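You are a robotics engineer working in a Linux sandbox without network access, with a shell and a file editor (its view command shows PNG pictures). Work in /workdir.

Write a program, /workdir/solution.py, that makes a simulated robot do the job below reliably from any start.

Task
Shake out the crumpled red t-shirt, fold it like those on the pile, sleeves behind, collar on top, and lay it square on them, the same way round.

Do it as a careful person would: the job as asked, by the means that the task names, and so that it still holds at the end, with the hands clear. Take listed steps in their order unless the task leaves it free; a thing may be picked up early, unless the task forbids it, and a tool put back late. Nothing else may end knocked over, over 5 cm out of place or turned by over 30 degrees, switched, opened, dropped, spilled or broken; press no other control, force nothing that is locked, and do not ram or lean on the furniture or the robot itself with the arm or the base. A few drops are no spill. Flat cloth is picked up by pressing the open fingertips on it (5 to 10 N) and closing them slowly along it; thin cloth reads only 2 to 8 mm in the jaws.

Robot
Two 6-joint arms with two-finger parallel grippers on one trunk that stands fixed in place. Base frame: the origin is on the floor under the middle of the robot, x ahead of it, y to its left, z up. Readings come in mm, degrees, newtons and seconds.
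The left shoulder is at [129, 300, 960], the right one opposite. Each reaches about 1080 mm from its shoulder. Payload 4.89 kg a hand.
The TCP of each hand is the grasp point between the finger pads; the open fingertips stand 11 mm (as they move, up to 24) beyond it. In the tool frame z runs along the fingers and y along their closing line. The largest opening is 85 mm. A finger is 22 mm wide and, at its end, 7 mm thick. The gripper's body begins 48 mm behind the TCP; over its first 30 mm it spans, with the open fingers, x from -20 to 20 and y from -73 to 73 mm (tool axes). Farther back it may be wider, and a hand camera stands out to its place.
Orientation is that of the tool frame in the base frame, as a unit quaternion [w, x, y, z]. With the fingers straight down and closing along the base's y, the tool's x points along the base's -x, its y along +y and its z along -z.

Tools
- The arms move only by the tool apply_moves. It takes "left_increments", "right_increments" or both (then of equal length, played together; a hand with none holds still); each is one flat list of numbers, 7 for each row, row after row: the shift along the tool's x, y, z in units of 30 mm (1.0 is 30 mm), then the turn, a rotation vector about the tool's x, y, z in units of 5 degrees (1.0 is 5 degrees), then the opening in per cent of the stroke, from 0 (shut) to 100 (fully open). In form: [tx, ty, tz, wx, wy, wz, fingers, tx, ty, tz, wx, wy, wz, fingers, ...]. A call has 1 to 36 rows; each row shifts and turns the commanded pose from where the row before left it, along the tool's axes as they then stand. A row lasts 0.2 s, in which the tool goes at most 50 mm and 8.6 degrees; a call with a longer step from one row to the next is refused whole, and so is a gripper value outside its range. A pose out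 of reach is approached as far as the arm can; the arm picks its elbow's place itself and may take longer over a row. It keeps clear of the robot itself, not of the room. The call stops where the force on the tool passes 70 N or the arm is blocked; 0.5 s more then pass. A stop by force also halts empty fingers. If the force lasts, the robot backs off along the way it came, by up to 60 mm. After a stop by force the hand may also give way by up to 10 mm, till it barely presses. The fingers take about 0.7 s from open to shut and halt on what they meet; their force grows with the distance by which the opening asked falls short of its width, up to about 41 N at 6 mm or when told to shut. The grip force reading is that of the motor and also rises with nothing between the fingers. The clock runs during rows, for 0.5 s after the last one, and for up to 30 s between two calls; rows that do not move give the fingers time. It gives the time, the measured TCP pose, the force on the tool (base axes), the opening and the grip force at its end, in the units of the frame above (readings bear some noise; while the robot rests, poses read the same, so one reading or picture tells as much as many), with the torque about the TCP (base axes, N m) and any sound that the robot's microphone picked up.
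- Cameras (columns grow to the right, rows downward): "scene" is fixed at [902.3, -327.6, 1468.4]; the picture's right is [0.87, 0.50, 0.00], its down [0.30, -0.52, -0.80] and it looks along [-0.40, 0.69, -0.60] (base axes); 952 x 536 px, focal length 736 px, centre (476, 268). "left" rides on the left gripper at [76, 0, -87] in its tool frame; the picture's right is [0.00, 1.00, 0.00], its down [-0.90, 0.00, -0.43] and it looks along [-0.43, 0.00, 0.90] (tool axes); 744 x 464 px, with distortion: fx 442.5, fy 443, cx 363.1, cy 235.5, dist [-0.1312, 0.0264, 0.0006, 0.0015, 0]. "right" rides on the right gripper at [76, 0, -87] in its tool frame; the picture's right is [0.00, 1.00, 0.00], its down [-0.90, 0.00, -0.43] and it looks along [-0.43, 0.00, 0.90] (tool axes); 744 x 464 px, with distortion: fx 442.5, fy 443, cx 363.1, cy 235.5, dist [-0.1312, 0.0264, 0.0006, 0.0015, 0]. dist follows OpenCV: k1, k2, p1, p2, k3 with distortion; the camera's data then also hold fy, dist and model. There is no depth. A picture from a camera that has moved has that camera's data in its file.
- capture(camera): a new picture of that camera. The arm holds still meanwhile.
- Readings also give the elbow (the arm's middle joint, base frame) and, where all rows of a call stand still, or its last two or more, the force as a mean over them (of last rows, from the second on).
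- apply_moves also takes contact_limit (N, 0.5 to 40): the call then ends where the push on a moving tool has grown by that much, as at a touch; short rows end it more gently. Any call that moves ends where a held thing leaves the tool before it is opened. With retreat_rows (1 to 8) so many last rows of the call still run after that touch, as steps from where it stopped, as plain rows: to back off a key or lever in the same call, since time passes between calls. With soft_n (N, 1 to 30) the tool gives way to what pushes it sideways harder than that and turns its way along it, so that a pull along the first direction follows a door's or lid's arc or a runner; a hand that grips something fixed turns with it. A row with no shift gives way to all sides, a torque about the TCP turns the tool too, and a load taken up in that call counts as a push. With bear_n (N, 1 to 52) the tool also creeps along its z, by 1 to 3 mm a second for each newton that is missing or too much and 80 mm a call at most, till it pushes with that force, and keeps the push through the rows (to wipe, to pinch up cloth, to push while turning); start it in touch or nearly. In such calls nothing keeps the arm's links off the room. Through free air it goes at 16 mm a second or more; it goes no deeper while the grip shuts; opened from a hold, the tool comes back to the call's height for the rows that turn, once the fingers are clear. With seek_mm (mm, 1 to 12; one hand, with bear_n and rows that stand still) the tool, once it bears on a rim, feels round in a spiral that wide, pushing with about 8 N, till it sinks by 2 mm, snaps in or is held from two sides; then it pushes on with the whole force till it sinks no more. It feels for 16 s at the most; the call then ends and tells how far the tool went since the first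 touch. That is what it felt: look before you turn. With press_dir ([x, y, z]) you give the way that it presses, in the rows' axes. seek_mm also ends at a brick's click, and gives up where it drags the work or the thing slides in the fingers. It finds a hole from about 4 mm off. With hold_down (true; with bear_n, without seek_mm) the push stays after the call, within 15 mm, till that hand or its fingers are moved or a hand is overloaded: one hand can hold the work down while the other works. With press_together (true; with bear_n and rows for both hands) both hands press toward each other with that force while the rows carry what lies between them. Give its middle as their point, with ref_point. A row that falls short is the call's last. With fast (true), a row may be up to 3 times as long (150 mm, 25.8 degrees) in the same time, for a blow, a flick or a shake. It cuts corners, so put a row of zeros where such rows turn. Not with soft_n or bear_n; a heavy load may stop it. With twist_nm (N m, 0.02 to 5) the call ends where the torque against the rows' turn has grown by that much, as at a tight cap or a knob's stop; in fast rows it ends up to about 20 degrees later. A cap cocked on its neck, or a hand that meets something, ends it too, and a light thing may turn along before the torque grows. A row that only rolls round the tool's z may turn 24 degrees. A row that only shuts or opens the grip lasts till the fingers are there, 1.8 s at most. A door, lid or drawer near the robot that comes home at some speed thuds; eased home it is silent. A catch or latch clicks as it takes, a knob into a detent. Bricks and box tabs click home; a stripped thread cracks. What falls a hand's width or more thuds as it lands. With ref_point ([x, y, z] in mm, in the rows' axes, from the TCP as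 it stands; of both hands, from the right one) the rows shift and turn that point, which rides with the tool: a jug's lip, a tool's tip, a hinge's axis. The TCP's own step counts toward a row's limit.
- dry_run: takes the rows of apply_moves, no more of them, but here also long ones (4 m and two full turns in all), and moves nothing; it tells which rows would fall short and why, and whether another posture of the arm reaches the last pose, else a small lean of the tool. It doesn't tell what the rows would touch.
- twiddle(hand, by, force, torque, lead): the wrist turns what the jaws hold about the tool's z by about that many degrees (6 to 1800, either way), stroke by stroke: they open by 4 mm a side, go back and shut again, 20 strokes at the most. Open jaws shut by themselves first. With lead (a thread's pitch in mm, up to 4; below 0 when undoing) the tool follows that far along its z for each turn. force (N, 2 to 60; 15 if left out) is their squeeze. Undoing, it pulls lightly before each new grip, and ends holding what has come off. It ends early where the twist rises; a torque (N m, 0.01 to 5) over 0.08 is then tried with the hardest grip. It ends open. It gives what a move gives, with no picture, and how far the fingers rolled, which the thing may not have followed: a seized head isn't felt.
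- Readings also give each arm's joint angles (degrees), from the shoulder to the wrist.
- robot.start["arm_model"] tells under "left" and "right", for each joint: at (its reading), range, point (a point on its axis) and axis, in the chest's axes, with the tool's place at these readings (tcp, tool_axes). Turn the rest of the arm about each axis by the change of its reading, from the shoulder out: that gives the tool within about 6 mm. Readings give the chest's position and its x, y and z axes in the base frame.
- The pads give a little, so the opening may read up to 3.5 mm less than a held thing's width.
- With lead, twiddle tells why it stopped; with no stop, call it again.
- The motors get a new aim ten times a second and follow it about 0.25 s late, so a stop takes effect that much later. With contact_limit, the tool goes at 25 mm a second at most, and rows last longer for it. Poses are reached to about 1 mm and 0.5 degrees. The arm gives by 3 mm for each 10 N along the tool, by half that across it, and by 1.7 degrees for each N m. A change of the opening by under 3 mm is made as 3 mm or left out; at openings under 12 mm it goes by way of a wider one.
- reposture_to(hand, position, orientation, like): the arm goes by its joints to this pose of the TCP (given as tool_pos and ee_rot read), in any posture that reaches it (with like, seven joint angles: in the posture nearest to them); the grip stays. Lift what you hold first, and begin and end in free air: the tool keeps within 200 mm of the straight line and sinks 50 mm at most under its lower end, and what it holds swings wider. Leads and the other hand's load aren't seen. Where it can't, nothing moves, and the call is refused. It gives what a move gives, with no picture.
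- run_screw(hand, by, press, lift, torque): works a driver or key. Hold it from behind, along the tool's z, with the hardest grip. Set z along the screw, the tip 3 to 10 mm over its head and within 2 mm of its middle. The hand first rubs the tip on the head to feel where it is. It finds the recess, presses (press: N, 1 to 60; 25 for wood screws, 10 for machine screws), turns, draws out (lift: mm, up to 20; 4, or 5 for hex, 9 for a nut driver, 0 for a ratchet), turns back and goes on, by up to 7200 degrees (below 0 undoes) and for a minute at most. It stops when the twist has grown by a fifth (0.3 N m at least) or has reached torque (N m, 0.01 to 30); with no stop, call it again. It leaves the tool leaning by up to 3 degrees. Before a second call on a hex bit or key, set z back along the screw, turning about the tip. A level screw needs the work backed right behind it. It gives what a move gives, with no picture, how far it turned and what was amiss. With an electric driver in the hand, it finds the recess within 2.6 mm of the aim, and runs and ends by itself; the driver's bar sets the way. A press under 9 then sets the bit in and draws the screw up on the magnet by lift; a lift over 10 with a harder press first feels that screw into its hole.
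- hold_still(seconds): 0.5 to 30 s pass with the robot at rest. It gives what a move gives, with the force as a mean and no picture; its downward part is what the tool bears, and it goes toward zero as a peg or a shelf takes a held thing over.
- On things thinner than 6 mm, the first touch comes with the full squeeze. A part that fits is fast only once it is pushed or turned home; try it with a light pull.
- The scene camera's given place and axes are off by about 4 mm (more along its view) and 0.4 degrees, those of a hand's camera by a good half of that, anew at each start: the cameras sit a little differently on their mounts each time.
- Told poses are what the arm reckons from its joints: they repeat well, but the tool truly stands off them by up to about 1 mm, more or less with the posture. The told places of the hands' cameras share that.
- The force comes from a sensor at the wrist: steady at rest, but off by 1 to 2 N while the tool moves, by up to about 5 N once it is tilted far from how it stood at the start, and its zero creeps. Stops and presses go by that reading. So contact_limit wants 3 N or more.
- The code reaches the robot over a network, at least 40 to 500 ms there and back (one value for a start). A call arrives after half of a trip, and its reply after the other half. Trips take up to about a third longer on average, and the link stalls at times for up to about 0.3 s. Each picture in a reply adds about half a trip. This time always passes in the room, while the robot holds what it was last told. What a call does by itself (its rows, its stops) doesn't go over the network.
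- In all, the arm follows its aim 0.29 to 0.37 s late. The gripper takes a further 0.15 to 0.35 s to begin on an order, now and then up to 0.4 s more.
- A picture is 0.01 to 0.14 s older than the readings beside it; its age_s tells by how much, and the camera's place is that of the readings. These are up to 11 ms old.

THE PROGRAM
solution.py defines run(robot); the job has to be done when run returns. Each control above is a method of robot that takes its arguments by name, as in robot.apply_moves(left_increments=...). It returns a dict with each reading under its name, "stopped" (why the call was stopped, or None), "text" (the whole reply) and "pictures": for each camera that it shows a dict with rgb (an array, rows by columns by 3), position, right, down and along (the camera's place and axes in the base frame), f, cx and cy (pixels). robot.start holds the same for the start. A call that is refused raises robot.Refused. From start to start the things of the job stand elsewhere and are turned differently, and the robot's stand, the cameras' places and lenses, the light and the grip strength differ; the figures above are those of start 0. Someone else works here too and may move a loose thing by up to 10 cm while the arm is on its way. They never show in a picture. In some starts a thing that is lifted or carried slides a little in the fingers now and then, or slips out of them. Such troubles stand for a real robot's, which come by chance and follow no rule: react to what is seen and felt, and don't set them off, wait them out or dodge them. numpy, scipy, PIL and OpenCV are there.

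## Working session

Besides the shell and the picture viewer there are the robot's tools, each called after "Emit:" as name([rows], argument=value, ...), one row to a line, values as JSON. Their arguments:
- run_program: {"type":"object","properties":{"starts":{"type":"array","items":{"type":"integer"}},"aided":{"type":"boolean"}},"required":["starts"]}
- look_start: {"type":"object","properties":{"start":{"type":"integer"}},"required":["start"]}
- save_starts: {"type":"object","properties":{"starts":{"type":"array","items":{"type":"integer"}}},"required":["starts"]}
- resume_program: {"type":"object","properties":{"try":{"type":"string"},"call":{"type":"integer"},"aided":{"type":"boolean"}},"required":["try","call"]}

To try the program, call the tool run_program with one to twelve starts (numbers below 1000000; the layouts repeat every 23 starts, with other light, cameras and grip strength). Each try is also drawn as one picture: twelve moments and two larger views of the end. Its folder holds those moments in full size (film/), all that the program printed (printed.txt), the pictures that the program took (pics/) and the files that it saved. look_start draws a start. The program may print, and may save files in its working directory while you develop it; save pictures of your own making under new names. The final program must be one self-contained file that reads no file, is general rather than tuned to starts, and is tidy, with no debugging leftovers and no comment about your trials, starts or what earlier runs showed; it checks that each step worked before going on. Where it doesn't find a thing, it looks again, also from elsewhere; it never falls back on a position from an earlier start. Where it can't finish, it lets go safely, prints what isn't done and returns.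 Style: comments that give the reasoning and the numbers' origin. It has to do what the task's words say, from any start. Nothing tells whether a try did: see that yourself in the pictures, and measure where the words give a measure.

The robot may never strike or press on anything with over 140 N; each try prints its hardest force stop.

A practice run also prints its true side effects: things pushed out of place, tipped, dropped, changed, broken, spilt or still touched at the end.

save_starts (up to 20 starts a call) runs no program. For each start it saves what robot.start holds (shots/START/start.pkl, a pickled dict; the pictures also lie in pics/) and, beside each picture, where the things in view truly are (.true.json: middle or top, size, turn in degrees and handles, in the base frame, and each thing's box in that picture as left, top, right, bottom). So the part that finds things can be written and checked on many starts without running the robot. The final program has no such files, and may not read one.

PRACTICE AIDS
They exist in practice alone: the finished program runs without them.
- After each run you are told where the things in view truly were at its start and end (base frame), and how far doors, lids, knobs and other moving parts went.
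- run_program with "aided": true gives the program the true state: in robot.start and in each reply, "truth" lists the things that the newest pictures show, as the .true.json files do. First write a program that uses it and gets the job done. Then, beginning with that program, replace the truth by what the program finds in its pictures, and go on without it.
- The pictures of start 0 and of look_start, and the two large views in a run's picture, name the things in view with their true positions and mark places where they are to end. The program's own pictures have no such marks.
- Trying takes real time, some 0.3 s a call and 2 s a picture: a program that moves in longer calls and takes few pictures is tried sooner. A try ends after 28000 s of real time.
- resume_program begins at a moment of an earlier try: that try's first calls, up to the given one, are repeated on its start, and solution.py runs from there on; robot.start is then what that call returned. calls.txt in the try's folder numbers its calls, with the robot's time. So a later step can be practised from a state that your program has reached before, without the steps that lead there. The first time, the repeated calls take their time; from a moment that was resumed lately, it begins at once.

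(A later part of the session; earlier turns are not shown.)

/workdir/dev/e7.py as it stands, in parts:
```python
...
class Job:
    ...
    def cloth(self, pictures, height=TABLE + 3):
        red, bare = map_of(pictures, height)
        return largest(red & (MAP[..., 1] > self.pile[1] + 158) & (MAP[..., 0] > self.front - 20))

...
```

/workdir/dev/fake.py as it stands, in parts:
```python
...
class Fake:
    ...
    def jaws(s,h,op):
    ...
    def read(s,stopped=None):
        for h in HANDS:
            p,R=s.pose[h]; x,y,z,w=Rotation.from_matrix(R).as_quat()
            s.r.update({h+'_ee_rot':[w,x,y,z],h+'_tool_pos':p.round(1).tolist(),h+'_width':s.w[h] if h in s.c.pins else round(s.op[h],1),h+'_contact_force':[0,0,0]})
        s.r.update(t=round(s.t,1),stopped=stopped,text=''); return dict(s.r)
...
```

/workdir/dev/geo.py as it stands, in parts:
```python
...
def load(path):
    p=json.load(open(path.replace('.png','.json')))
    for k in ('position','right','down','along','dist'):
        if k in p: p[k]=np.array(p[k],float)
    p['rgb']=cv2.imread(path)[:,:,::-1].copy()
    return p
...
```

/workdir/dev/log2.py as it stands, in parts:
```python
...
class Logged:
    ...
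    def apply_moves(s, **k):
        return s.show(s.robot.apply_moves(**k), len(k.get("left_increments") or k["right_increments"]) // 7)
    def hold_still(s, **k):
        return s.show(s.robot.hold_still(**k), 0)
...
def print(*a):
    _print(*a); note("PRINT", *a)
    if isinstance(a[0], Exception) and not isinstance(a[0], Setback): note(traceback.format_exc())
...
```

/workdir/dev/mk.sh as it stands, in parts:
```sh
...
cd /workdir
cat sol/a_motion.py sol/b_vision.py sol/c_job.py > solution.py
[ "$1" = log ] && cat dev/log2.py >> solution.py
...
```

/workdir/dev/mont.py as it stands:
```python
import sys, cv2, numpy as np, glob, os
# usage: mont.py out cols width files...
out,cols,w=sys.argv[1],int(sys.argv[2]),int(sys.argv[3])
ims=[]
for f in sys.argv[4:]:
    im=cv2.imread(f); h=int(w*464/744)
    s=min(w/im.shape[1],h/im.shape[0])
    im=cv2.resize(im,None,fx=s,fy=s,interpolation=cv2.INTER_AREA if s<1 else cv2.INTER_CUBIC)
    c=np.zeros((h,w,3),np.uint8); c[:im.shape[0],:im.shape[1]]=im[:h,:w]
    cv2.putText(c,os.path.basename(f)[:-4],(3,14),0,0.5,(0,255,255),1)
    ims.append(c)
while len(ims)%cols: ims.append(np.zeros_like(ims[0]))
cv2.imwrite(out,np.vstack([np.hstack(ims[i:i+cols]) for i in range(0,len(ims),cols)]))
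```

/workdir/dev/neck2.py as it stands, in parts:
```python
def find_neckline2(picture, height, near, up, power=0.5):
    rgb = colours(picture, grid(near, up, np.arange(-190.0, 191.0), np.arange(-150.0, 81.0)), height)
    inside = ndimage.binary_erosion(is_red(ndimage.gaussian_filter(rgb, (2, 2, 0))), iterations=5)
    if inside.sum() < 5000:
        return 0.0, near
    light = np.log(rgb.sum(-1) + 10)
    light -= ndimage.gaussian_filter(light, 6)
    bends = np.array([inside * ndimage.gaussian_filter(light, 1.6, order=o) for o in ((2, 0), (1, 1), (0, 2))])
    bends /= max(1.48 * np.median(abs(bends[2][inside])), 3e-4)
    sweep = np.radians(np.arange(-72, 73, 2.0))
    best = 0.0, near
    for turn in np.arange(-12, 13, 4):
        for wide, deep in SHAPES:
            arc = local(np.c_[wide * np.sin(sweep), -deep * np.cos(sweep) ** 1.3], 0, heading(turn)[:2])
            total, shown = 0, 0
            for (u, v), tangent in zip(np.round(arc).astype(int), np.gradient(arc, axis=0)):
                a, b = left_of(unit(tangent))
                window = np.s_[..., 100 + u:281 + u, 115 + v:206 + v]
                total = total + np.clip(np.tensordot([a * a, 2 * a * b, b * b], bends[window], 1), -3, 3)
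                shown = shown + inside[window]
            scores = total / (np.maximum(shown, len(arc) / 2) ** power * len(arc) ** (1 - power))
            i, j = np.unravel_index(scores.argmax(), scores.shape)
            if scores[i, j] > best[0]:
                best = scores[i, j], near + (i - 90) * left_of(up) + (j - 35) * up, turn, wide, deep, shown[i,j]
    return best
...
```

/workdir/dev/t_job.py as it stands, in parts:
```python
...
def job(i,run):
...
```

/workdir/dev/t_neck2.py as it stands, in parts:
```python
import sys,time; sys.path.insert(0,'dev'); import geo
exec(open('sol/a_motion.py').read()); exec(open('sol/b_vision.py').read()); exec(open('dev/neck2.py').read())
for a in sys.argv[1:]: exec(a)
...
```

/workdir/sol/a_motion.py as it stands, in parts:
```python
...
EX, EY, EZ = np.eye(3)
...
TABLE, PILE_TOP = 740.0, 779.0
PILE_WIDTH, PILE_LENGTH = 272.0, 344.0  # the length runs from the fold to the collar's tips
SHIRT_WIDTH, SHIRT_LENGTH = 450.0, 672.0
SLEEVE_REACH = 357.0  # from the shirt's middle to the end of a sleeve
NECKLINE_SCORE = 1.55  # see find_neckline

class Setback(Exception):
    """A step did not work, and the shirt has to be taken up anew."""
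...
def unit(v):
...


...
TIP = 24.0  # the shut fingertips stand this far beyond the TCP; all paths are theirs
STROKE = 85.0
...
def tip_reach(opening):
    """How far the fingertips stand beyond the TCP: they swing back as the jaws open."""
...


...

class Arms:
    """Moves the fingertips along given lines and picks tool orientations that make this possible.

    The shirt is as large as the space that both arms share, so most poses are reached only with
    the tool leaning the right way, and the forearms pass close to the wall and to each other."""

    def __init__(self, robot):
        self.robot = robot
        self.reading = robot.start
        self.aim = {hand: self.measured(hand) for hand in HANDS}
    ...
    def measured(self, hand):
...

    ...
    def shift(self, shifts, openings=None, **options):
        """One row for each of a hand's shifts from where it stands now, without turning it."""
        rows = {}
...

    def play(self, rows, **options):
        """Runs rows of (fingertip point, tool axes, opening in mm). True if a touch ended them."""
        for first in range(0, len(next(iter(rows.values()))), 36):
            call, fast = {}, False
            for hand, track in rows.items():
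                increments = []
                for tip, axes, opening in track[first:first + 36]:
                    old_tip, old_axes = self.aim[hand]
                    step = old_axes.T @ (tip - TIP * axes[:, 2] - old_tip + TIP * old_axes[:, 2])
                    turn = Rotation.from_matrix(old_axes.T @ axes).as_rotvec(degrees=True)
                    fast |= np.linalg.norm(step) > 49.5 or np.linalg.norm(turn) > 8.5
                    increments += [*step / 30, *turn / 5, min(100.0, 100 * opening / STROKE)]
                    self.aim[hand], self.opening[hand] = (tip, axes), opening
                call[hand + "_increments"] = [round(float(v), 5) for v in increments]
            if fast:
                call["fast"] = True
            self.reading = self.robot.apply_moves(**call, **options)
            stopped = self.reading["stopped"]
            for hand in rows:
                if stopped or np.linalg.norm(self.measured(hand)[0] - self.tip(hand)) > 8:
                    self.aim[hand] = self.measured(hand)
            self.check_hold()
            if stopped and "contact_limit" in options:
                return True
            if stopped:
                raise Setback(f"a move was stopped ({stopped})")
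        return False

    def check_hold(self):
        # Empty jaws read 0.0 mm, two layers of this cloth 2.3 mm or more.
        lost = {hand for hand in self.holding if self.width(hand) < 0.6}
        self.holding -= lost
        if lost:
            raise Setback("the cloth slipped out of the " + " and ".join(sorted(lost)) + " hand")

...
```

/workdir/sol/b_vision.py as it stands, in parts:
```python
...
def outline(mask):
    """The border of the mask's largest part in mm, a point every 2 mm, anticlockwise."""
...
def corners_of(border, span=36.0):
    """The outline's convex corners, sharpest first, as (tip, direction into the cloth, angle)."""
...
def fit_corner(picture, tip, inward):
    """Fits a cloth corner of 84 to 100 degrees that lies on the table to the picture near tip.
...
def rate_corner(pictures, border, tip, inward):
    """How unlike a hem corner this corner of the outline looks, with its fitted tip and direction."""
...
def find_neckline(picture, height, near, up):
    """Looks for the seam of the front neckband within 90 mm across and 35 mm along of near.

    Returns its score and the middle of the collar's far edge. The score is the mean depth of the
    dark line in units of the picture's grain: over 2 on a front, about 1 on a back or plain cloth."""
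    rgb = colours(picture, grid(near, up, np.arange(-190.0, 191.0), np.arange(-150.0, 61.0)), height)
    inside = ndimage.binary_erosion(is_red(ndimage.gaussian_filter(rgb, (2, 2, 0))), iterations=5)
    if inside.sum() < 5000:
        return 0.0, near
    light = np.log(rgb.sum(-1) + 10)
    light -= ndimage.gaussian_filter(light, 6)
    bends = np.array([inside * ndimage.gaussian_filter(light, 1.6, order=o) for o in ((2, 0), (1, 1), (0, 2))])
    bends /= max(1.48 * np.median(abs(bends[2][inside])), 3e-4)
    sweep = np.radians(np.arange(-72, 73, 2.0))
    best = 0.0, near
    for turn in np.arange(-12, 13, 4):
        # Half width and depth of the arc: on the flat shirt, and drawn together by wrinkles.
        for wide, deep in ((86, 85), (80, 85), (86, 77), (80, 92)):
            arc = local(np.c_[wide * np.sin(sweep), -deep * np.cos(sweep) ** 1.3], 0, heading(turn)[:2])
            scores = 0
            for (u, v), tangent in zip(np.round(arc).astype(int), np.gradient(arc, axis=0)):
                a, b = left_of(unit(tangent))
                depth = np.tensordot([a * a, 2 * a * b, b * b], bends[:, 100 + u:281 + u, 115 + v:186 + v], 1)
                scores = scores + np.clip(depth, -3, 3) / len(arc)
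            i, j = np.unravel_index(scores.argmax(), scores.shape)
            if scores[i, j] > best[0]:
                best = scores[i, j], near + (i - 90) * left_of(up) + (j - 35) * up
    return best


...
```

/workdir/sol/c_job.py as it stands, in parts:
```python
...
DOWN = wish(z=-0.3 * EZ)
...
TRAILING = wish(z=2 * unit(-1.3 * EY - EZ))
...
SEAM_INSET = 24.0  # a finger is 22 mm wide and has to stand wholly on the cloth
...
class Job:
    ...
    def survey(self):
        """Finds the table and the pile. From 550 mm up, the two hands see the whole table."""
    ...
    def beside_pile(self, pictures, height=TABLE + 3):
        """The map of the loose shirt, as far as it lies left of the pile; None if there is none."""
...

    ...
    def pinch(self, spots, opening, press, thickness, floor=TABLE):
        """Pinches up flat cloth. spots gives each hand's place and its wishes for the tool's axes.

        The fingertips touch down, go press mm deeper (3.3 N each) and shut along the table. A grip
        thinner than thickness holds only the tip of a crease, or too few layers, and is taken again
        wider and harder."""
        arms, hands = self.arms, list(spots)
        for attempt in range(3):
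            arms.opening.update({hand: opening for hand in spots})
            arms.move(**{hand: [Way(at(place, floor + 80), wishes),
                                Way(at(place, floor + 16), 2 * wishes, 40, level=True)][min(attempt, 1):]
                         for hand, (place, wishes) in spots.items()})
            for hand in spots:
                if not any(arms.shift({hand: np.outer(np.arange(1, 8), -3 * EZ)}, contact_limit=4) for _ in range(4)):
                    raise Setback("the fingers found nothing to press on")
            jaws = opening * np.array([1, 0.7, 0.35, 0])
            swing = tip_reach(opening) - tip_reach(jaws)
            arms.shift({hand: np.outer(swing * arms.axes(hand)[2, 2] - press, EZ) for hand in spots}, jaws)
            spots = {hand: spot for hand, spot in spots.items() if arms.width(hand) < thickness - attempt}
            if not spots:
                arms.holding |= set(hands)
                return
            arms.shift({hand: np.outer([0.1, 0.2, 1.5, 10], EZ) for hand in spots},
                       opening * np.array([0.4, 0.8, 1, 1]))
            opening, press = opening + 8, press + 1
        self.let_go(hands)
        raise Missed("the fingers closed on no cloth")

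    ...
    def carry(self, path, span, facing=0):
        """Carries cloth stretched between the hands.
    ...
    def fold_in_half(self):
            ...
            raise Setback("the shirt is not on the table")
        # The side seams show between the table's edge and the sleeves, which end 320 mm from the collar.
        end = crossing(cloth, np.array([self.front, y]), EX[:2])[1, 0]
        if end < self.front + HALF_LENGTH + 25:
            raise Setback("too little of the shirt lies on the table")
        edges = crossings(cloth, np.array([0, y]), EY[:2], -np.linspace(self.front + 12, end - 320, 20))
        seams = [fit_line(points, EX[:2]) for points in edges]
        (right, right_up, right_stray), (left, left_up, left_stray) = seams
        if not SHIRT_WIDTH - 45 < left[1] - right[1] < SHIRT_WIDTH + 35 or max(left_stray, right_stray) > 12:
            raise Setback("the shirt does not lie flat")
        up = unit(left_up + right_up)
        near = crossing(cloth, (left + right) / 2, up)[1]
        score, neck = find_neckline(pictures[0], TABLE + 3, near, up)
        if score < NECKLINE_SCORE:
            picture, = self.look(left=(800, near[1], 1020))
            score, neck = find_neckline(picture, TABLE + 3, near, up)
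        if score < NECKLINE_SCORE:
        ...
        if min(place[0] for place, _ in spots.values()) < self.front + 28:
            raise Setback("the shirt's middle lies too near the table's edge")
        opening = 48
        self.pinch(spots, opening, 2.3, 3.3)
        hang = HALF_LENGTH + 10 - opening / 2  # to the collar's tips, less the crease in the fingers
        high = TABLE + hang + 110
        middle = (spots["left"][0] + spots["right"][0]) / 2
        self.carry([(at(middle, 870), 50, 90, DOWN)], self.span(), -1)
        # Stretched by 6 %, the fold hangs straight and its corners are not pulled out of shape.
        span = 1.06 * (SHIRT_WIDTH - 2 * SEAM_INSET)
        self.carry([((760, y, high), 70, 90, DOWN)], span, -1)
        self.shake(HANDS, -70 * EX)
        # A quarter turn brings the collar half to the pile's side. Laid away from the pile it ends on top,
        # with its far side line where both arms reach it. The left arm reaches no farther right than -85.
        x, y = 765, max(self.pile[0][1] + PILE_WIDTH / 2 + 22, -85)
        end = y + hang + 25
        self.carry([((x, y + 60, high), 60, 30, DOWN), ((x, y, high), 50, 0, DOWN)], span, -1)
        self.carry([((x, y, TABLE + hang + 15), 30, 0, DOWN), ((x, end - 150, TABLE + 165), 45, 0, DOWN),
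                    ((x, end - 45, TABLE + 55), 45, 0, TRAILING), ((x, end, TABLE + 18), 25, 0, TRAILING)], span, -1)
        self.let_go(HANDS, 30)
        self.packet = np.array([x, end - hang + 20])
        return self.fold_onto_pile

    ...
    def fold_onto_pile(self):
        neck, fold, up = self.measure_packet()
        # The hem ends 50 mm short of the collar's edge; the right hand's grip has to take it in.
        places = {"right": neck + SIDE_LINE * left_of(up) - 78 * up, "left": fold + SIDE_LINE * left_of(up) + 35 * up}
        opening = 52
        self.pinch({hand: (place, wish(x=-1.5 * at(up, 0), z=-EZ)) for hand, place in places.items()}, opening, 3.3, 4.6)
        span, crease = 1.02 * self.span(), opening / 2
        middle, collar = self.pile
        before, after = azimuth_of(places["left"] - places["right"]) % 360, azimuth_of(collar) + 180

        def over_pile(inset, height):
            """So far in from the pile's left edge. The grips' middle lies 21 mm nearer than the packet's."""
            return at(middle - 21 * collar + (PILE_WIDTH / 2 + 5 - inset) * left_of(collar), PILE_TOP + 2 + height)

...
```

View /workdir/out/a.png

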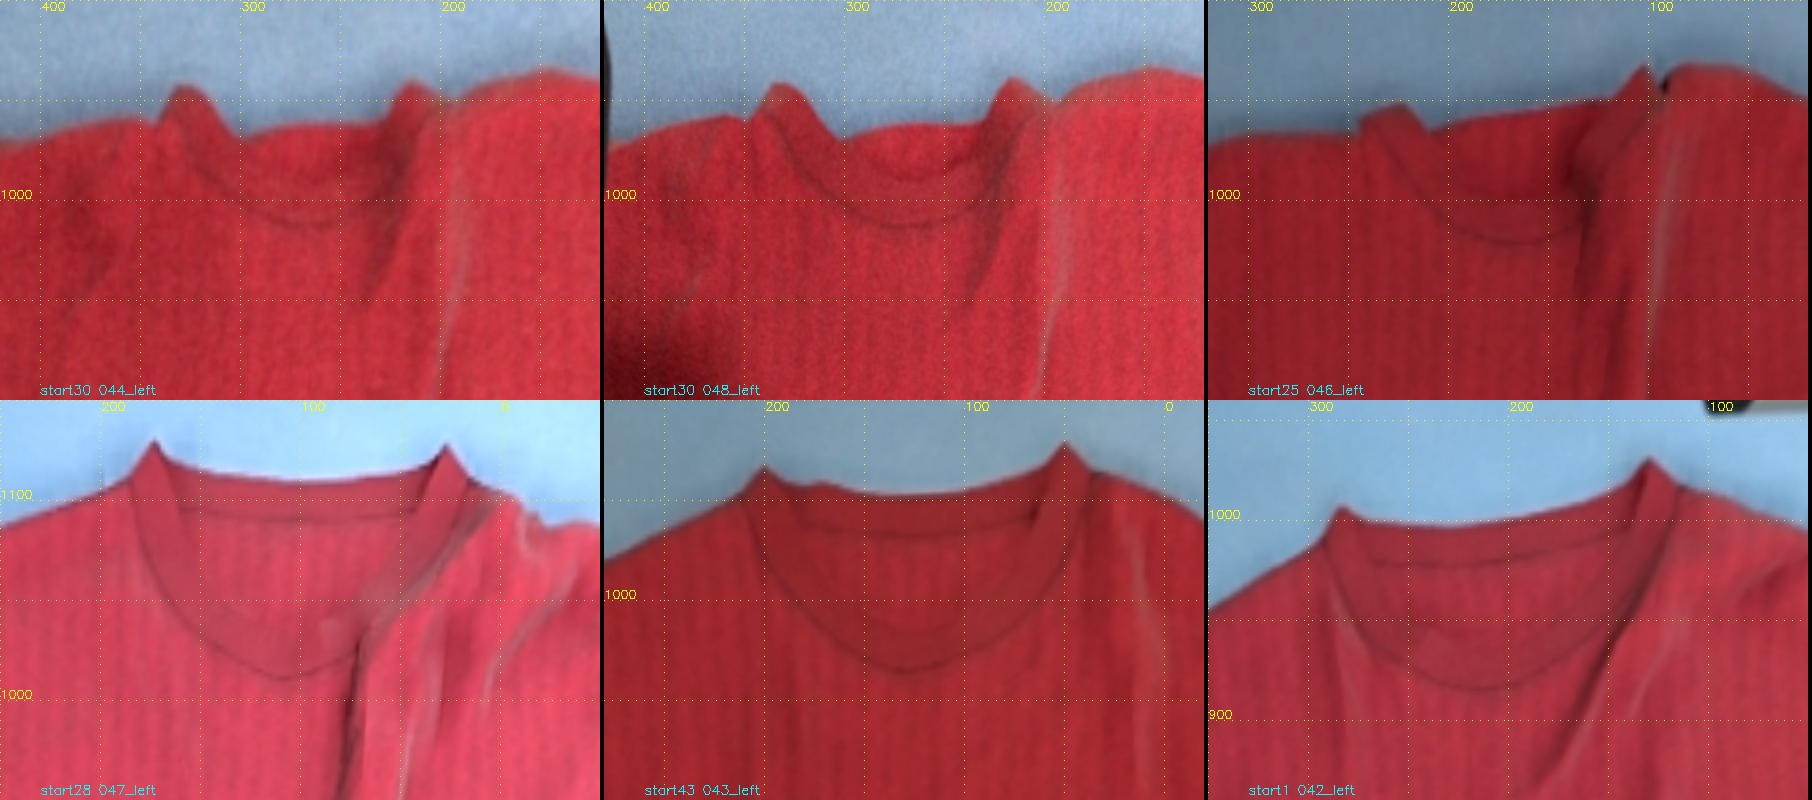

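```bash
cd /workdir && cp -r sol sol_016 && python3 - <<'E'
import re
def sub(path, old, new):
    s=open(path).read(); assert s.count(old)==1, (path, old, s.count(old)); open(path,'w').write(s.replace(old,new))
A,B,C='sol/a_motion.py','sol/b_vision.py','sol/c_job.py'
s=open(A).read()
i=s.index('    def play(self'); j=s.index('    def check_hold')
s=s[:i]+'''    def play(self, rows, **options):
        """Runs rows of (fingertip point, tool axes, opening in mm). True if a touch ended them."""
        retries = 2
        while any(rows.values()):
            part = {hand: [(*self.aim[hand], self.opening[hand])] + track[:36] for hand, track in rows.items()}
            try:
                self.reading = self.robot.apply_moves(**increments(part), **options)
                reached = played = len(next(iter(part.values()))) - 1
            except self.robot.Refused:
                if not retries:
                    raise
                # The controller may break a call off part way. The row that the hands have reached is
                # played again, in case the fingers were still on their way, and then the rest.
                retries -= 1
                self.reading = self.robot.hold_still(seconds=0.5)
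                gaps = np.max([[np.linalg.norm(self.measured(hand)[0] - tip) for tip, _, _ in track]
                               for hand, track in part.items()], 0)
                reached = np.flatnonzero(gaps < gaps.min() + 4)[-1]
                played = max(reached - 1, 0)
            stopped = self.reading["stopped"]
            for hand, track in part.items():
                tip, axes, self.opening[hand] = track[reached]
                astray = stopped or np.linalg.norm(self.measured(hand)[0] - tip) > 8
                self.aim[hand] = self.measured(hand) if astray else (tip, axes)
            self.check_hold()
            if stopped and "contact_limit" in options:
                return True
            if stopped:
                raise Setback(f"a move was stopped ({stopped})")
            rows = {hand: track[played:] for hand, track in rows.items()}
        return False

'''+s[j:]
s=s.replace('''class Arms:
''','''def increments(tracks):
    """The arguments of apply_moves that lead each hand from its first row through the others."""
    call = {}
    for hand, track in tracks.items():
        numbers = []
        for (old_tip, old_axes, _), (tip, axes, opening) in zip(track, track[1:]):
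            step = old_axes.T @ (tip - TIP * axes[:, 2] - old_tip + TIP * old_axes[:, 2])
            turn = Rotation.from_matrix(old_axes.T @ axes).as_rotvec(degrees=True)
            if np.linalg.norm(step) > 49.5 or np.linalg.norm(turn) > 8.5:
                call["fast"] = True
            numbers += [*step / 30, *turn / 5, min(100.0, 100 * opening / STROKE)]
        call[hand + "_increments"] = [round(float(v), 5) for v in numbers]
    return call


class Arms:
''')
s=s.replace('SHIRT_WIDTH, SHIRT_LENGTH = 450.0, 672.0','SHIRT_WIDTH, SHIRT_LENGTH = 466.0, 672.0').replace('NECKLINE_SCORE = 1.55','NECKLINE_SCORE = 1.45')
open(A,'w').write(s)

sub(B,'''within 90 mm across and 35 mm along of near.
''','''. The collar's far edge is taken to lie within 90 mm
    across of near, and from 35 mm before it to 55 mm beyond, as it may be tucked under.
'''.lstrip() if False else '''within 90 mm to either side of near.

    The collar's far edge may lie 35 mm short of near or, if it is tucked under, 55 mm beyond.''')
sub(B,'np.arange(-150.0, 61.0)','np.arange(-150.0, 81.0)')
sub(B,'((86, 85), (80, 85), (86, 77), (80, 92))','((86, 85), (80, 85), (86, 77), (80, 92), (72, 88))')
sub(B,'''            scores = 0
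''','''            total, shown = 0, 0
''')
sub(B,'''                depth = np.tensordot([a * a, 2 * a * b, b * b], bends[:, 100 + u:281 + u, 115 + v:186 + v], 1)
                scores = scores + np.clip(depth, -3, 3) / len(arc)
''','''                window = np.s_[..., 100 + u:281 + u, 115 + v:206 + v]
                total = total + np.clip(np.tensordot([a * a, 2 * a * b, b * b], bends[window], 1), -3, 3)
                shown = shown + inside[window]
            # Scaled so that grain alone scores alike however much of the arc lies on the cloth.
            scores = total / np.sqrt(np.maximum(shown, len(arc) / 2) * len(arc))
''')

# pinch
sub(C,'''            jaws = opening * np.array([1, 0.7, 0.35, 0])
            swing = tip_reach(opening) - tip_reach(jaws)
            arms.shift({hand: np.outer(swing * arms.axes(hand)[2, 2] - press, EZ) for hand in spots}, jaws)
''','''            jaws = opening * np.array([1, 0.7, 0.35, 0])
            rise = {hand: (tip_reach(opening) - tip_reach(jaws)) * arms.axes(hand)[2, 2] for hand in spots}
            arms.shift({hand: np.outer(rise[hand] - press, EZ) for hand in spots}, jaws)
''')
sub(C,'''            arms.shift({hand: np.outer([0.1, 0.2, 1.5, 10], EZ) for hand in spots},
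                       opening * np.array([0.4, 0.8, 1, 1]))
''','''            # Opening the same way back, still pressing, spreads the crease out again.
            arms.shift({hand: np.outer(np.r_[rise[hand][2::-1] - rise[hand][3], 10], EZ) for hand in spots},
                       np.r_[jaws[2::-1], opening])
''')
sub(C,'opening, 3.3, 4.6)','opening, 4.0, 4.6)')
sub(C,'SHIRT_WIDTH - 45 < left[1] - right[1] < SHIRT_WIDTH + 35','SHIRT_WIDTH - 60 < left[1] - right[1] < SHIRT_WIDTH + 25')
sub(C,'''        # Stretched by 6 %, the fold hangs straight and its corners are not pulled out of shape.
        span = 1.06 * (SHIRT_WIDTH - 2 * SEAM_INSET)
''','''        # Stretched by 5 %, the fold hangs straight and its corners are not pulled out of shape.
        span = 1.05 * (SHIRT_WIDTH - 2 * SEAM_INSET)
''')
sub(C,'''        self.carry([((x, y, TABLE + hang + 15), 30, 0, DOWN), ((x, end - 150, TABLE + 165), 45, 0, DOWN),
                    ((x, end - 45, TABLE + 55), 45, 0, TRAILING), ((x, end, TABLE + 18), 25, 0, TRAILING)], span, -1)
''','''        self.carry([((x, y, TABLE + hang + 15), 30, 0, DOWN), ((x, end - 150, TABLE + 165), 45, 0, DOWN)], span, -1)
        self.carry([((x, end - 45, TABLE + 55), 45, 0, TRAILING), ((x, end, TABLE + 18), 25, 0, TRAILING)], span, -1)
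''')
E
grep -n "Looks for the seam" -A6 sol/b_vision.py; grep -n "SHIRT_WIDTH\|SLEEVE_REACH" sol/*.py; python3 dev/t_neck2.py | cut -c1-60
```

```text
188:    """Looks for the seam of the front neckband within 90 mm to either side of near.
189-
190-    The collar's far edge may lie 35 mm short of near or, if it is tucked under, 55 mm beyond.
191-    Returns its score and the middle of the collar's far edge. The score is the mean depth of the
192-    dark line in units of the picture's grain: over 2 on a front, about 1 on a back or plain cloth."""
193-    rgb = colours(picture, grid(near, up, np.arange(-190.0, 191.0), np.arange(-150.0, 81.0)), height)
194-    inside = ndimage.binary_erosion(is_red(ndimage.gaussian_filter(rgb, (2, 2, 0))), iterations=5)
sol/a_motion.py:24:SHIRT_WIDTH, SHIRT_LENGTH = 466.0, 672.0
sol/a_motion.py:25:SLEEVE_REACH = 357.0  # from the shirt's middle to the end of a sleeve
sol/c_job.py:262:        if not SHIRT_WIDTH - 60 < left[1] - right[1] < SHIRT_WIDTH + 25 or max(left_stray, right_stray) > 12:
sol/c_job.py:290:        span = 1.05 * (SHIRT_WIDTH - 2 * SEAM_INSET)
sol/c_job.py:320:                return neck, point + ((seam - point) @ line - SHIRT_WIDTH / 2 - 4) * line, up
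sol/c_job.py:340:        hang = SIDE_LINE + SLEEVE_REACH - crease
016_start30/044_left 2.13 [1076.  270.] | 1.56 [1079.  260.]
016_start30/045_right 1.78 [1072.  282.] | 1.78 [1072.  282.
016_start30/048_left 2.45 [1074.  274.] | 1.91 [1079.  265.]
016_start25/046_left 2.18 [1066.  171.] | 2.11 [1071.  163.]
016_start28/047_left 2.24 [1105.  104.] | 2.24 [1105.  104.]
016_start43/043_left 2.37 [1053.  125.] | 2.37 [1053.  125.]
015_start0/050_left 2.18 [1026.  181.] | 2.18 [1026.  181.] 
015_start1/042_left 2.44 [1000.  213.] | 2.44 [1000.  213.] 
015_start3/048_left 2.38 [1032.  171.] | 2.38 [1032.  171.] 
016_start25/082_right 2.15 [1028. -249.] | 1.86 [1027. -242.
016_start30/082_right 2.05 [1028. -118.] | 2.05 [1028. -118.
016_start37/084_right 2.37 [1026. -327.] | 2.09 [1025. -315.
016_start43/078_right 2.45 [1027. -328.] | 2.45 [1027. -328.
BACK 011_start0/035_right 626.0 204 0.84 | 0.76 [658. 236.] 
BACK 011_start7/035_right 656.0 202 0.92 | 0.85 [660. 203.] 
BACK 011_start3/036_right 678.0 176 0.99 | 0.87 [706. 189.] 
BACK 011_start8/034_right 614.0 74 0.75 | 0.75 [652. -11.] -
BACK 011_start20/034_right 620.0 73 0.94 | 0.83 [633.  73.] 
BACK 012_start0/045_right 626.0 176 0.82 | 0.78 [658. 244.] 
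BACK 012_start1/043_right 618.0 179 0.87 | 0.78 [610. 153.] 
BACK 012_start3/043_right 574.0 176 0.78 | 0.78 [618. 127.] 
```

```bash
cd /workdir && sed -i 's/NECKLINE_SCORE = 1.45/NECKLINE_SCORE = 1.5/' sol/a_motion.py && for s in 25 28 30 33 37 43; do echo $s $(ls runs/016_start$s/pics | grep png | sed -n '7,40p' | sed 's/.png//' | tr '\n' ' '); done; grep -n "PRINT\|rate_corner\|fit_corner\|pic " runs/016_start28/log.txt | cut -c1-120 | sed -n '1,80p'
```

```text
25 025_right 027_right 046_left 047_right 063_left 064_right 081_left 082_right
28 026_right 028_right 047_left 048_right 069_left 070_right 073_left 092_right 094_right 109_right 111_right 113_right
30 024_right 026_right 044_left 045_right 048_left 064_left 065_right 081_left 082_right
33 025_right 027_right 045_left 046_right 062_left 063_right 079_left 080_right
37 023_right 026_right 044_left 045_right 062_left 063_right 083_left 084_right
43 023_right 026_right 043_left 044_right 060_left 061_right 077_left 078_right
2:  2 pic left
3:  3 pic right
7:     fit_corner (0.6 [880,93] [-89,45])
8:     fit_corner (0.6 [884,102] [-87,49])
9:     rate_corner (4.2 [882,97] [-88,47])
10:     fit_corner (0.8 [793,57] [23,97])
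11:     fit_corner (0.8 [801,67] [23,97])
12:     rate_corner (8.2 [797,62] [23,97])
13:     fit_corner (1.1 [847,377] [-8,-100])
14:     fit_corner (10.1 [857,393] [-42,-91])
15:     rate_corner (36.2 [852,385] [-25,-97])
16:     fit_corner (1.9 [953,258] [-99,-12])
17:     fit_corner (2.8 [958,279] [-100,-2])
18:     rate_corner (12.8 [956,269] [-100,-7])
20:  5 pic left
21:     fit_corner (0.5 [881,94] [-89,45])
34:  18 pic right
35:     fit_corner (0.4 [694,115] [99,-12])
37:  20 pic right
38:     fit_corner (0.4 [693,116] [99,-16])
51:  33 pic left
52:  34 pic right
64:PRINT the controller broke the call off; the robot may have moved
103:  49 pic left
104:  50 pic right
108:     fit_corner (1.1 [867,550] [-24,-97])
109:     fit_corner (inf [868,546] [-24,-97])
110:     rate_corner (5.4 [867,550] [-24,-97])
111:     fit_corner (2.7 [928,456] [-100,-8])
112:     fit_corner (3.1 [932,475] [-99,-13])
113:     rate_corner (25.0 [930,465] [-99,-11])
115:  52 pic left
116:     fit_corner (0.5 [870,551] [-32,-95])
131:  67 pic right
133:  69 pic right
134:PRINT the second hem corner does not show
146:  81 pic right
148:  83 pic right
149:     fit_corner (2.0 [869,-6] [98,-20])
151:  85 pic right
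152:     fit_corner (1.6 [865,-7] [98,-17])
166:PRINT Not done: the shirt is not folded.
```

```bash
cd /workdir && cat > dev/t_b.py <<'E'
exec(open('dev/t_job.py').read().split("D={0:")[0])
for i,run,pics in [(2,'016_start25',['025_right']),(5,'016_start28',['026_right','092_right','094_right','109_right','111_right']),(7,'016_start30',['024_right']),(10,'016_start33',['025_right']),(14,'016_start37',['023_right']),(20,'016_start43',['023_right']),(0,'015_start0',['024_right']),(1,'015_start1',['023_right']),(3,'015_start3',['022_right'])]:
    j=job(i,run); j.q=['002_left','003_right']; j.survey()
    l=[l for l in open(f'runs/{run}/log.txt') if 'lay_out/let_go' in l]
    import re
    for p in pics:
        k=0 if p<'05' else (1 if p<'1' else 2)
        held=np.array(eval(re.search(r'L (\[.*?\])',l[min(k,len(l)-1)])[1]),float)[:2]+[8,0]
        picture=geo.load(f'runs/{run}/pics/{p}.png'); cloth=j.beside_pile([picture]); border=outline(cloth); nearest=spatial.cKDTree(border)
        print(run,p,held)
        for tip,inward,angle in corners_of(border):
            hem=held-tip; stray=nearest.query(tip+np.outer(np.arange(30,200,10),unit(hem)))[0].mean()
            if 280<np.linalg.norm(hem)<520:
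                print('   ',tip.round(),'angle',round(angle),'len',round(np.linalg.norm(hem)),'stray',round(stray),'misfit',round(fit_corner(picture,tip,inward)[0],1),'cost',round(rate_corner([picture],border,tip,inward)[0],1),'OK'*bool(angle < 128 and 335 < np.linalg.norm(hem) < 430 and stray < 22 and tip[0] > j.front + 15))
E
python3 dev/t_b.py; R=runs/016_start; python3 dev/o.py out/a.png 1.6 4 ${R}25/pics/025_right.png:520:1200:-120:560:743 ${R}30/pics/024_right.png:520:1200:-20:660:743 ${R}33/pics/025_right.png:520:1200:-120:560:743 ${R}37/pics/023_right.png:520:1200:-220:460:743 ${R}43/pics/023_right.png:520:1200:-220:460:743 ${R}28/pics/026_right.png:520:1200:-170:510:743 ${R}28/pics/069_left.png:520:1200:-70:610:743 ${R}28/pics/111_right.png:520:1200:-170:510:743
```

```text
016_start25 025_right [1020.  390.]
    [1095.  -81.] angle 87 len 477 stray 4 misfit 6.1 cost 32.4 
    [701. 148.] angle 97 len 400 stray 2 misfit 0.4 cost -0.1 OK
    [854. -79.] angle 125 len 498 stray 84 misfit 12.1 cost 56.1 
016_start28 026_right [1020.  350.]
    [1109. -126.] angle 77 len 484 stray 1 misfit 7.4 cost 35.0 
    [697. 114.] angle 89 len 400 stray 4 misfit 0.4 cost -1.1 OK
    [ 857. -122.] angle 123 len 499 stray 84 misfit 13.2 cost 55.5 
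016_start28 092_right [1020.  350.]
    [ 903. -108.] angle 72 len 472 stray 57 misfit 1.0 cost 8.5 
    [1105. -126.] angle 73 len 483 stray 10 misfit 4.1 cost 19.7 
    [625.  88.] angle 131 len 474 stray 88 misfit 2.1 cost 7.5 
016_start28 094_right [1020.  350.]
    [ 904. -109.] angle 68 len 474 stray 58 misfit 1.1 cost 8.9 
    [1110. -124.] angle 72 len 483 stray 11 misfit 8.2 cost 40.9 
    [625.  88.] angle 132 len 474 stray 88 misfit 4.9 cost 27.0 
016_start28 109_right [1021.  350.]
    [1147. -125.] angle 83 len 492 stray 16 misfit 2.0 cost 15.7 
    [874. -10.] angle 128 len 389 stray 15 misfit 2.1 cost 28.4 
    [ 936. -121.] angle 136 len 479 stray 54 misfit 12.5 cost 49.6 
016_start28 111_right [1021.  350.]
    [1150. -125.] angle 83 len 492 stray 16 misfit 2.5 cost 15.5 
    [875.  -8.] angle 126 len 387 stray 16 misfit 2.0 cost 38.1 OK
    [ 935. -121.] angle 137 len 478 stray 53 misfit 12.4 cost 53.7 
016_start30 024_right [1019.  496.]
    [651. 300.] angle 97 len 417 stray 3 misfit 0.7 cost 1.7 OK
    [858.  27.] angle 115 len 496 stray 6 misfit 13.2 cost 63.4 
016_start33 025_right [1020.  398.]
    [1109.  -73.] angle 86 len 480 stray 7 misfit 5.9 cost 33.1 
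    [723. 106.] angle 103 len 416 stray 8 misfit 0.4 cost -1.1 OK
    [890. -73.] angle 135 len 489 stray 92 misfit 14.8 cost 60.3 
016_start37 023_right [1020.  296.]
    [ 873. -173.] angle 63 len 491 stray 61 misfit 9.1 cost 50.9 
    [1103. -175.] angle 71 len 478 stray 2 misfit 5.2 cost 30.4 
    [750.  21.] angle 105 len 385 stray 12 misfit 0.6 cost 5.5 OK
016_start43 023_right [1017.  299.]
    [1097. -175.] angle 80 len 481 stray 8 misfit 6.7 cost 34.5 
    [ 876. -162.] angle 89 len 482 stray 60 misfit 2.6 cost 15.6 
    [763.  20.] angle 118 len 377 stray 11 misfit 1.5 cost 6.7 OKTraceback (most recent call last):
  File "/workdir/dev/t_b.py", line 8, in <module>
    held=np.array(eval(re.search(r'L (\[.*?\])',l[min(k,len(l)-1)])[1]),float)[:2]+[8,0]
                                                ~^^^^^^^^^^^^^^^^^
IndexError: list index out of range
```

View /workdir/out/a.png

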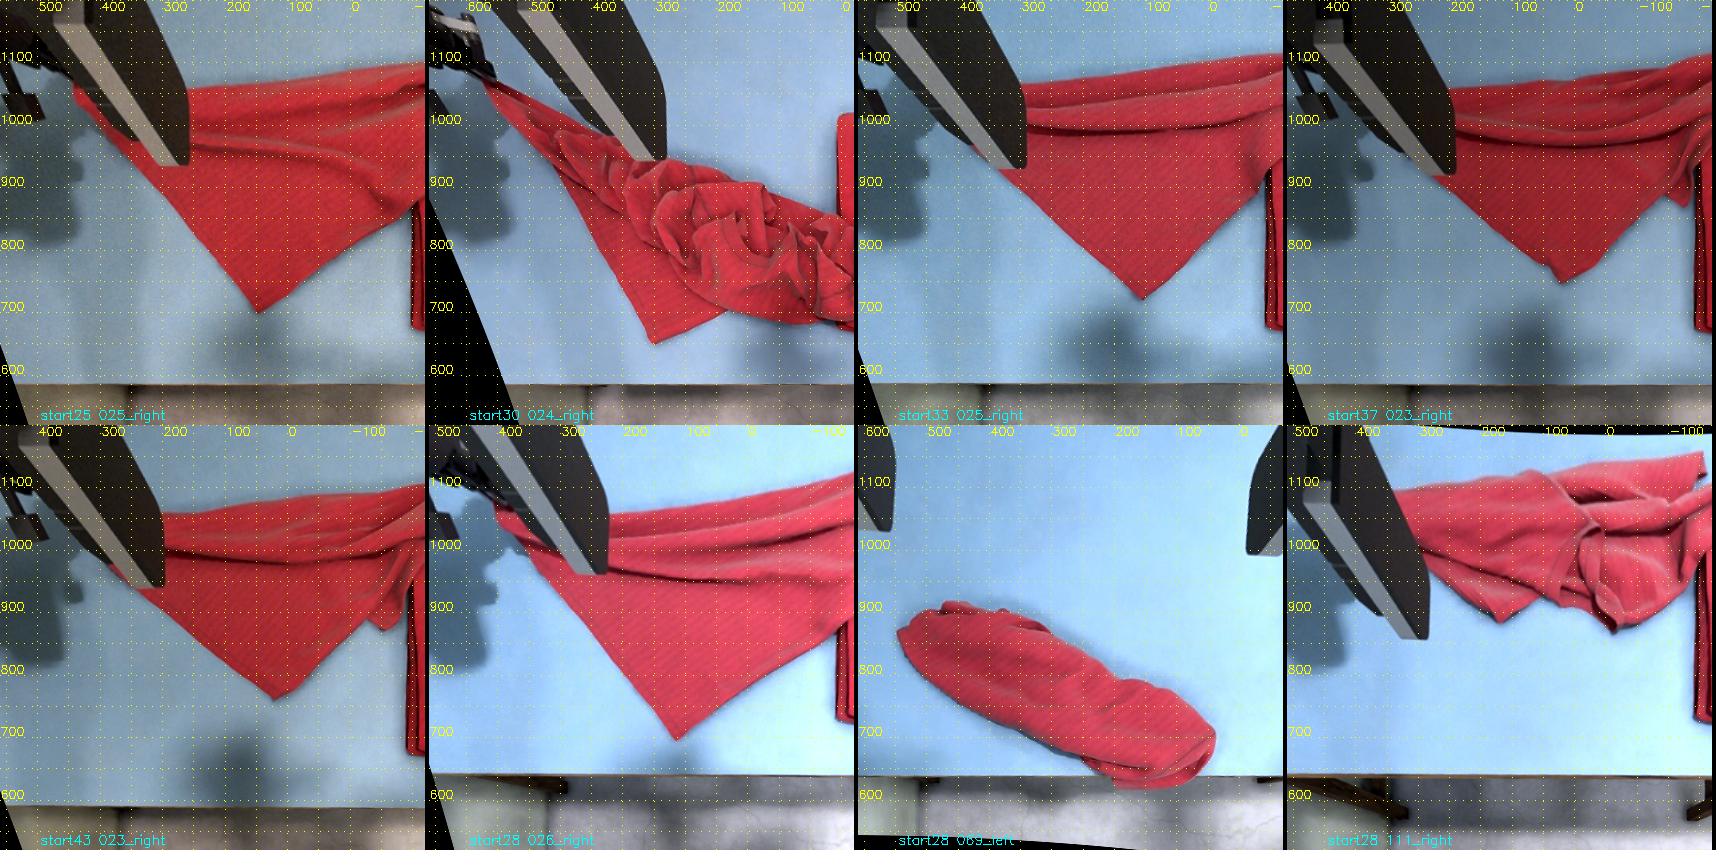

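```bash
cd /workdir && for s in 30 25 43; do grep "lay_out" runs/016_start$s/log.txt | cut -c1-170; done; ls runs/016_start30/film; python3 dev/mont.py out/a.png 3 630 $(ls runs/016_start30/film/0[1-6]*.png)
```

```text
[9 t=17.9 r=324 n=18] lay_out L [737,314,1611] 3.6 [-1,-2,2] R [514,52,999] 85.2 [-0,1,1] 
[10 t=19.6 r=372 n=4] lay_out/shake L [738,314,1611] 3.6 [-1,-1,1] R [514,52,999] 85.2 [-0,2,1] 
[11 t=21.6 r=442 n=6] lay_out L [737,314,1611] 3.6 [0,-2,1] R [759,310,939] 85.2 [-1,1,1] 
[12 t=32.4 r=849 n=2] lay_out L [737,313,1611] 3.6 [1,-2,1] R [758,309,940] 33.2 [-1,1,1] 
[13 t=35.7 r=1040 n=12] lay_out/carry L [688,498,1399] 3.6 [1,-4,1] R [688,-145,1399] 32.0 [-0,4,-0] 
[14 t=37.2 r=1109 n=4] lay_out/shake L [687,498,1399] 3.6 [1,-3,1] R [687,-145,1399] 32.0 [-0,3,-0] 
[15 t=42.8 r=1359 n=22] lay_out/carry L [1011,495,833] 3.6 [0,-2,1] R [1009,-145,831] 31.6 [-1,2,0] 
[16 t=50.8 r=1736 n=5] lay_out/let_go L [1011,496,833] 3.6 [0,-2,1] R [979,-145,903] 50.0 [-0,3,-1] 
[9 t=18.9 r=305 n=16] lay_out L [737,200,1608] 3.6 [-1,2,-1] R [496,-33,1000] 85.2 [3,1,1] 
[10 t=21.0 r=347 n=4] lay_out/shake L [737,200,1608] 3.6 [-1,2,-1] R [496,-33,1000] 85.2 [3,1,1] 
[11 t=24.1 r=456 n=6] lay_out L [737,200,1607] 3.6 [-1,2,-0] R [763,201,940] 85.2 [2,1,1] 
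[12 t=31.0 r=707 n=2] lay_out L [737,200,1607] 3.6 [-1,2,-0] R [763,201,941] 6.7 [2,1,1] 
[13 t=34.9 r=922 n=12] lay_out/carry L [688,385,1401] 3.6 [-0,-4,-0] R [688,-255,1404] 7.7 [0,5,-1] 
[14 t=36.6 r=1007 n=4] lay_out/shake L [688,386,1401] 3.6 [-0,-3,-0] R [688,-254,1404] 7.7 [0,5,-1] 
[15 t=42.3 r=1321 n=22] lay_out/carry L [1012,389,834] 3.6 [-0,-4,1] R [1012,-253,837] 7.7 [0,5,0] 
[16 t=45.6 r=1498 n=5] lay_out/let_go L [1012,390,832] 3.6 [0,40,-10] R [993,-253,910] 49.7 [90,50,50] 
[9 t=19.1 r=437 n=16] lay_out L [737,123,1607] 3.9 [-1,1,-3] R [478,-104,1001] 85.1 [-3,-3,3] 
[10 t=20.6 r=495 n=4] lay_out/shake L [737,123,1607] 3.9 [-1,2,-3] R [478,-104,1000] 85.1 [-3,-3,2] 
[11 t=22.7 r=583 n=6] lay_out L [738,123,1608] 3.9 [-1,2,-3] R [761,109,941] 85.1 [-2,-3,2] 
[12 t=30.1 r=874 n=2] lay_out L [738,123,1608] 3.9 [-2,2,-3] R [762,108,941] 9.2 [-3,-3,3] 
[13 t=33.3 r=1127 n=12] lay_out/carry L [685,299,1398] 4.4 [1,-7,-1] R [688,-344,1404] 10.3 [-2,7,-0] 
[14 t=34.7 r=1225 n=4] lay_out/shake L [685,299,1398] 4.4 [0,-7,-2] R [689,-344,1404] 10.3 [-2,7,-0] 
[15 t=40.3 r=1582 n=22] lay_out/carry L [1009,298,832] 3.9 [-0,-6,-1] R [1011,-347,835] 9.7 [-2,5,0] 
[16 t=43.1 r=1726 n=5] lay_out/let_go L [1009,299,830] 3.9 [-0,-1,-1] R [992,-350,909] 49.9 [-1,-1,1] 
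00_0s.png
01_13s.png
02_32s.png
03_51s.png
04_65s.png
05_78s.png
06_86s.png
07_98s.png
08_116s.png
09_134s.png
10_151s.png
11_165s.png
```

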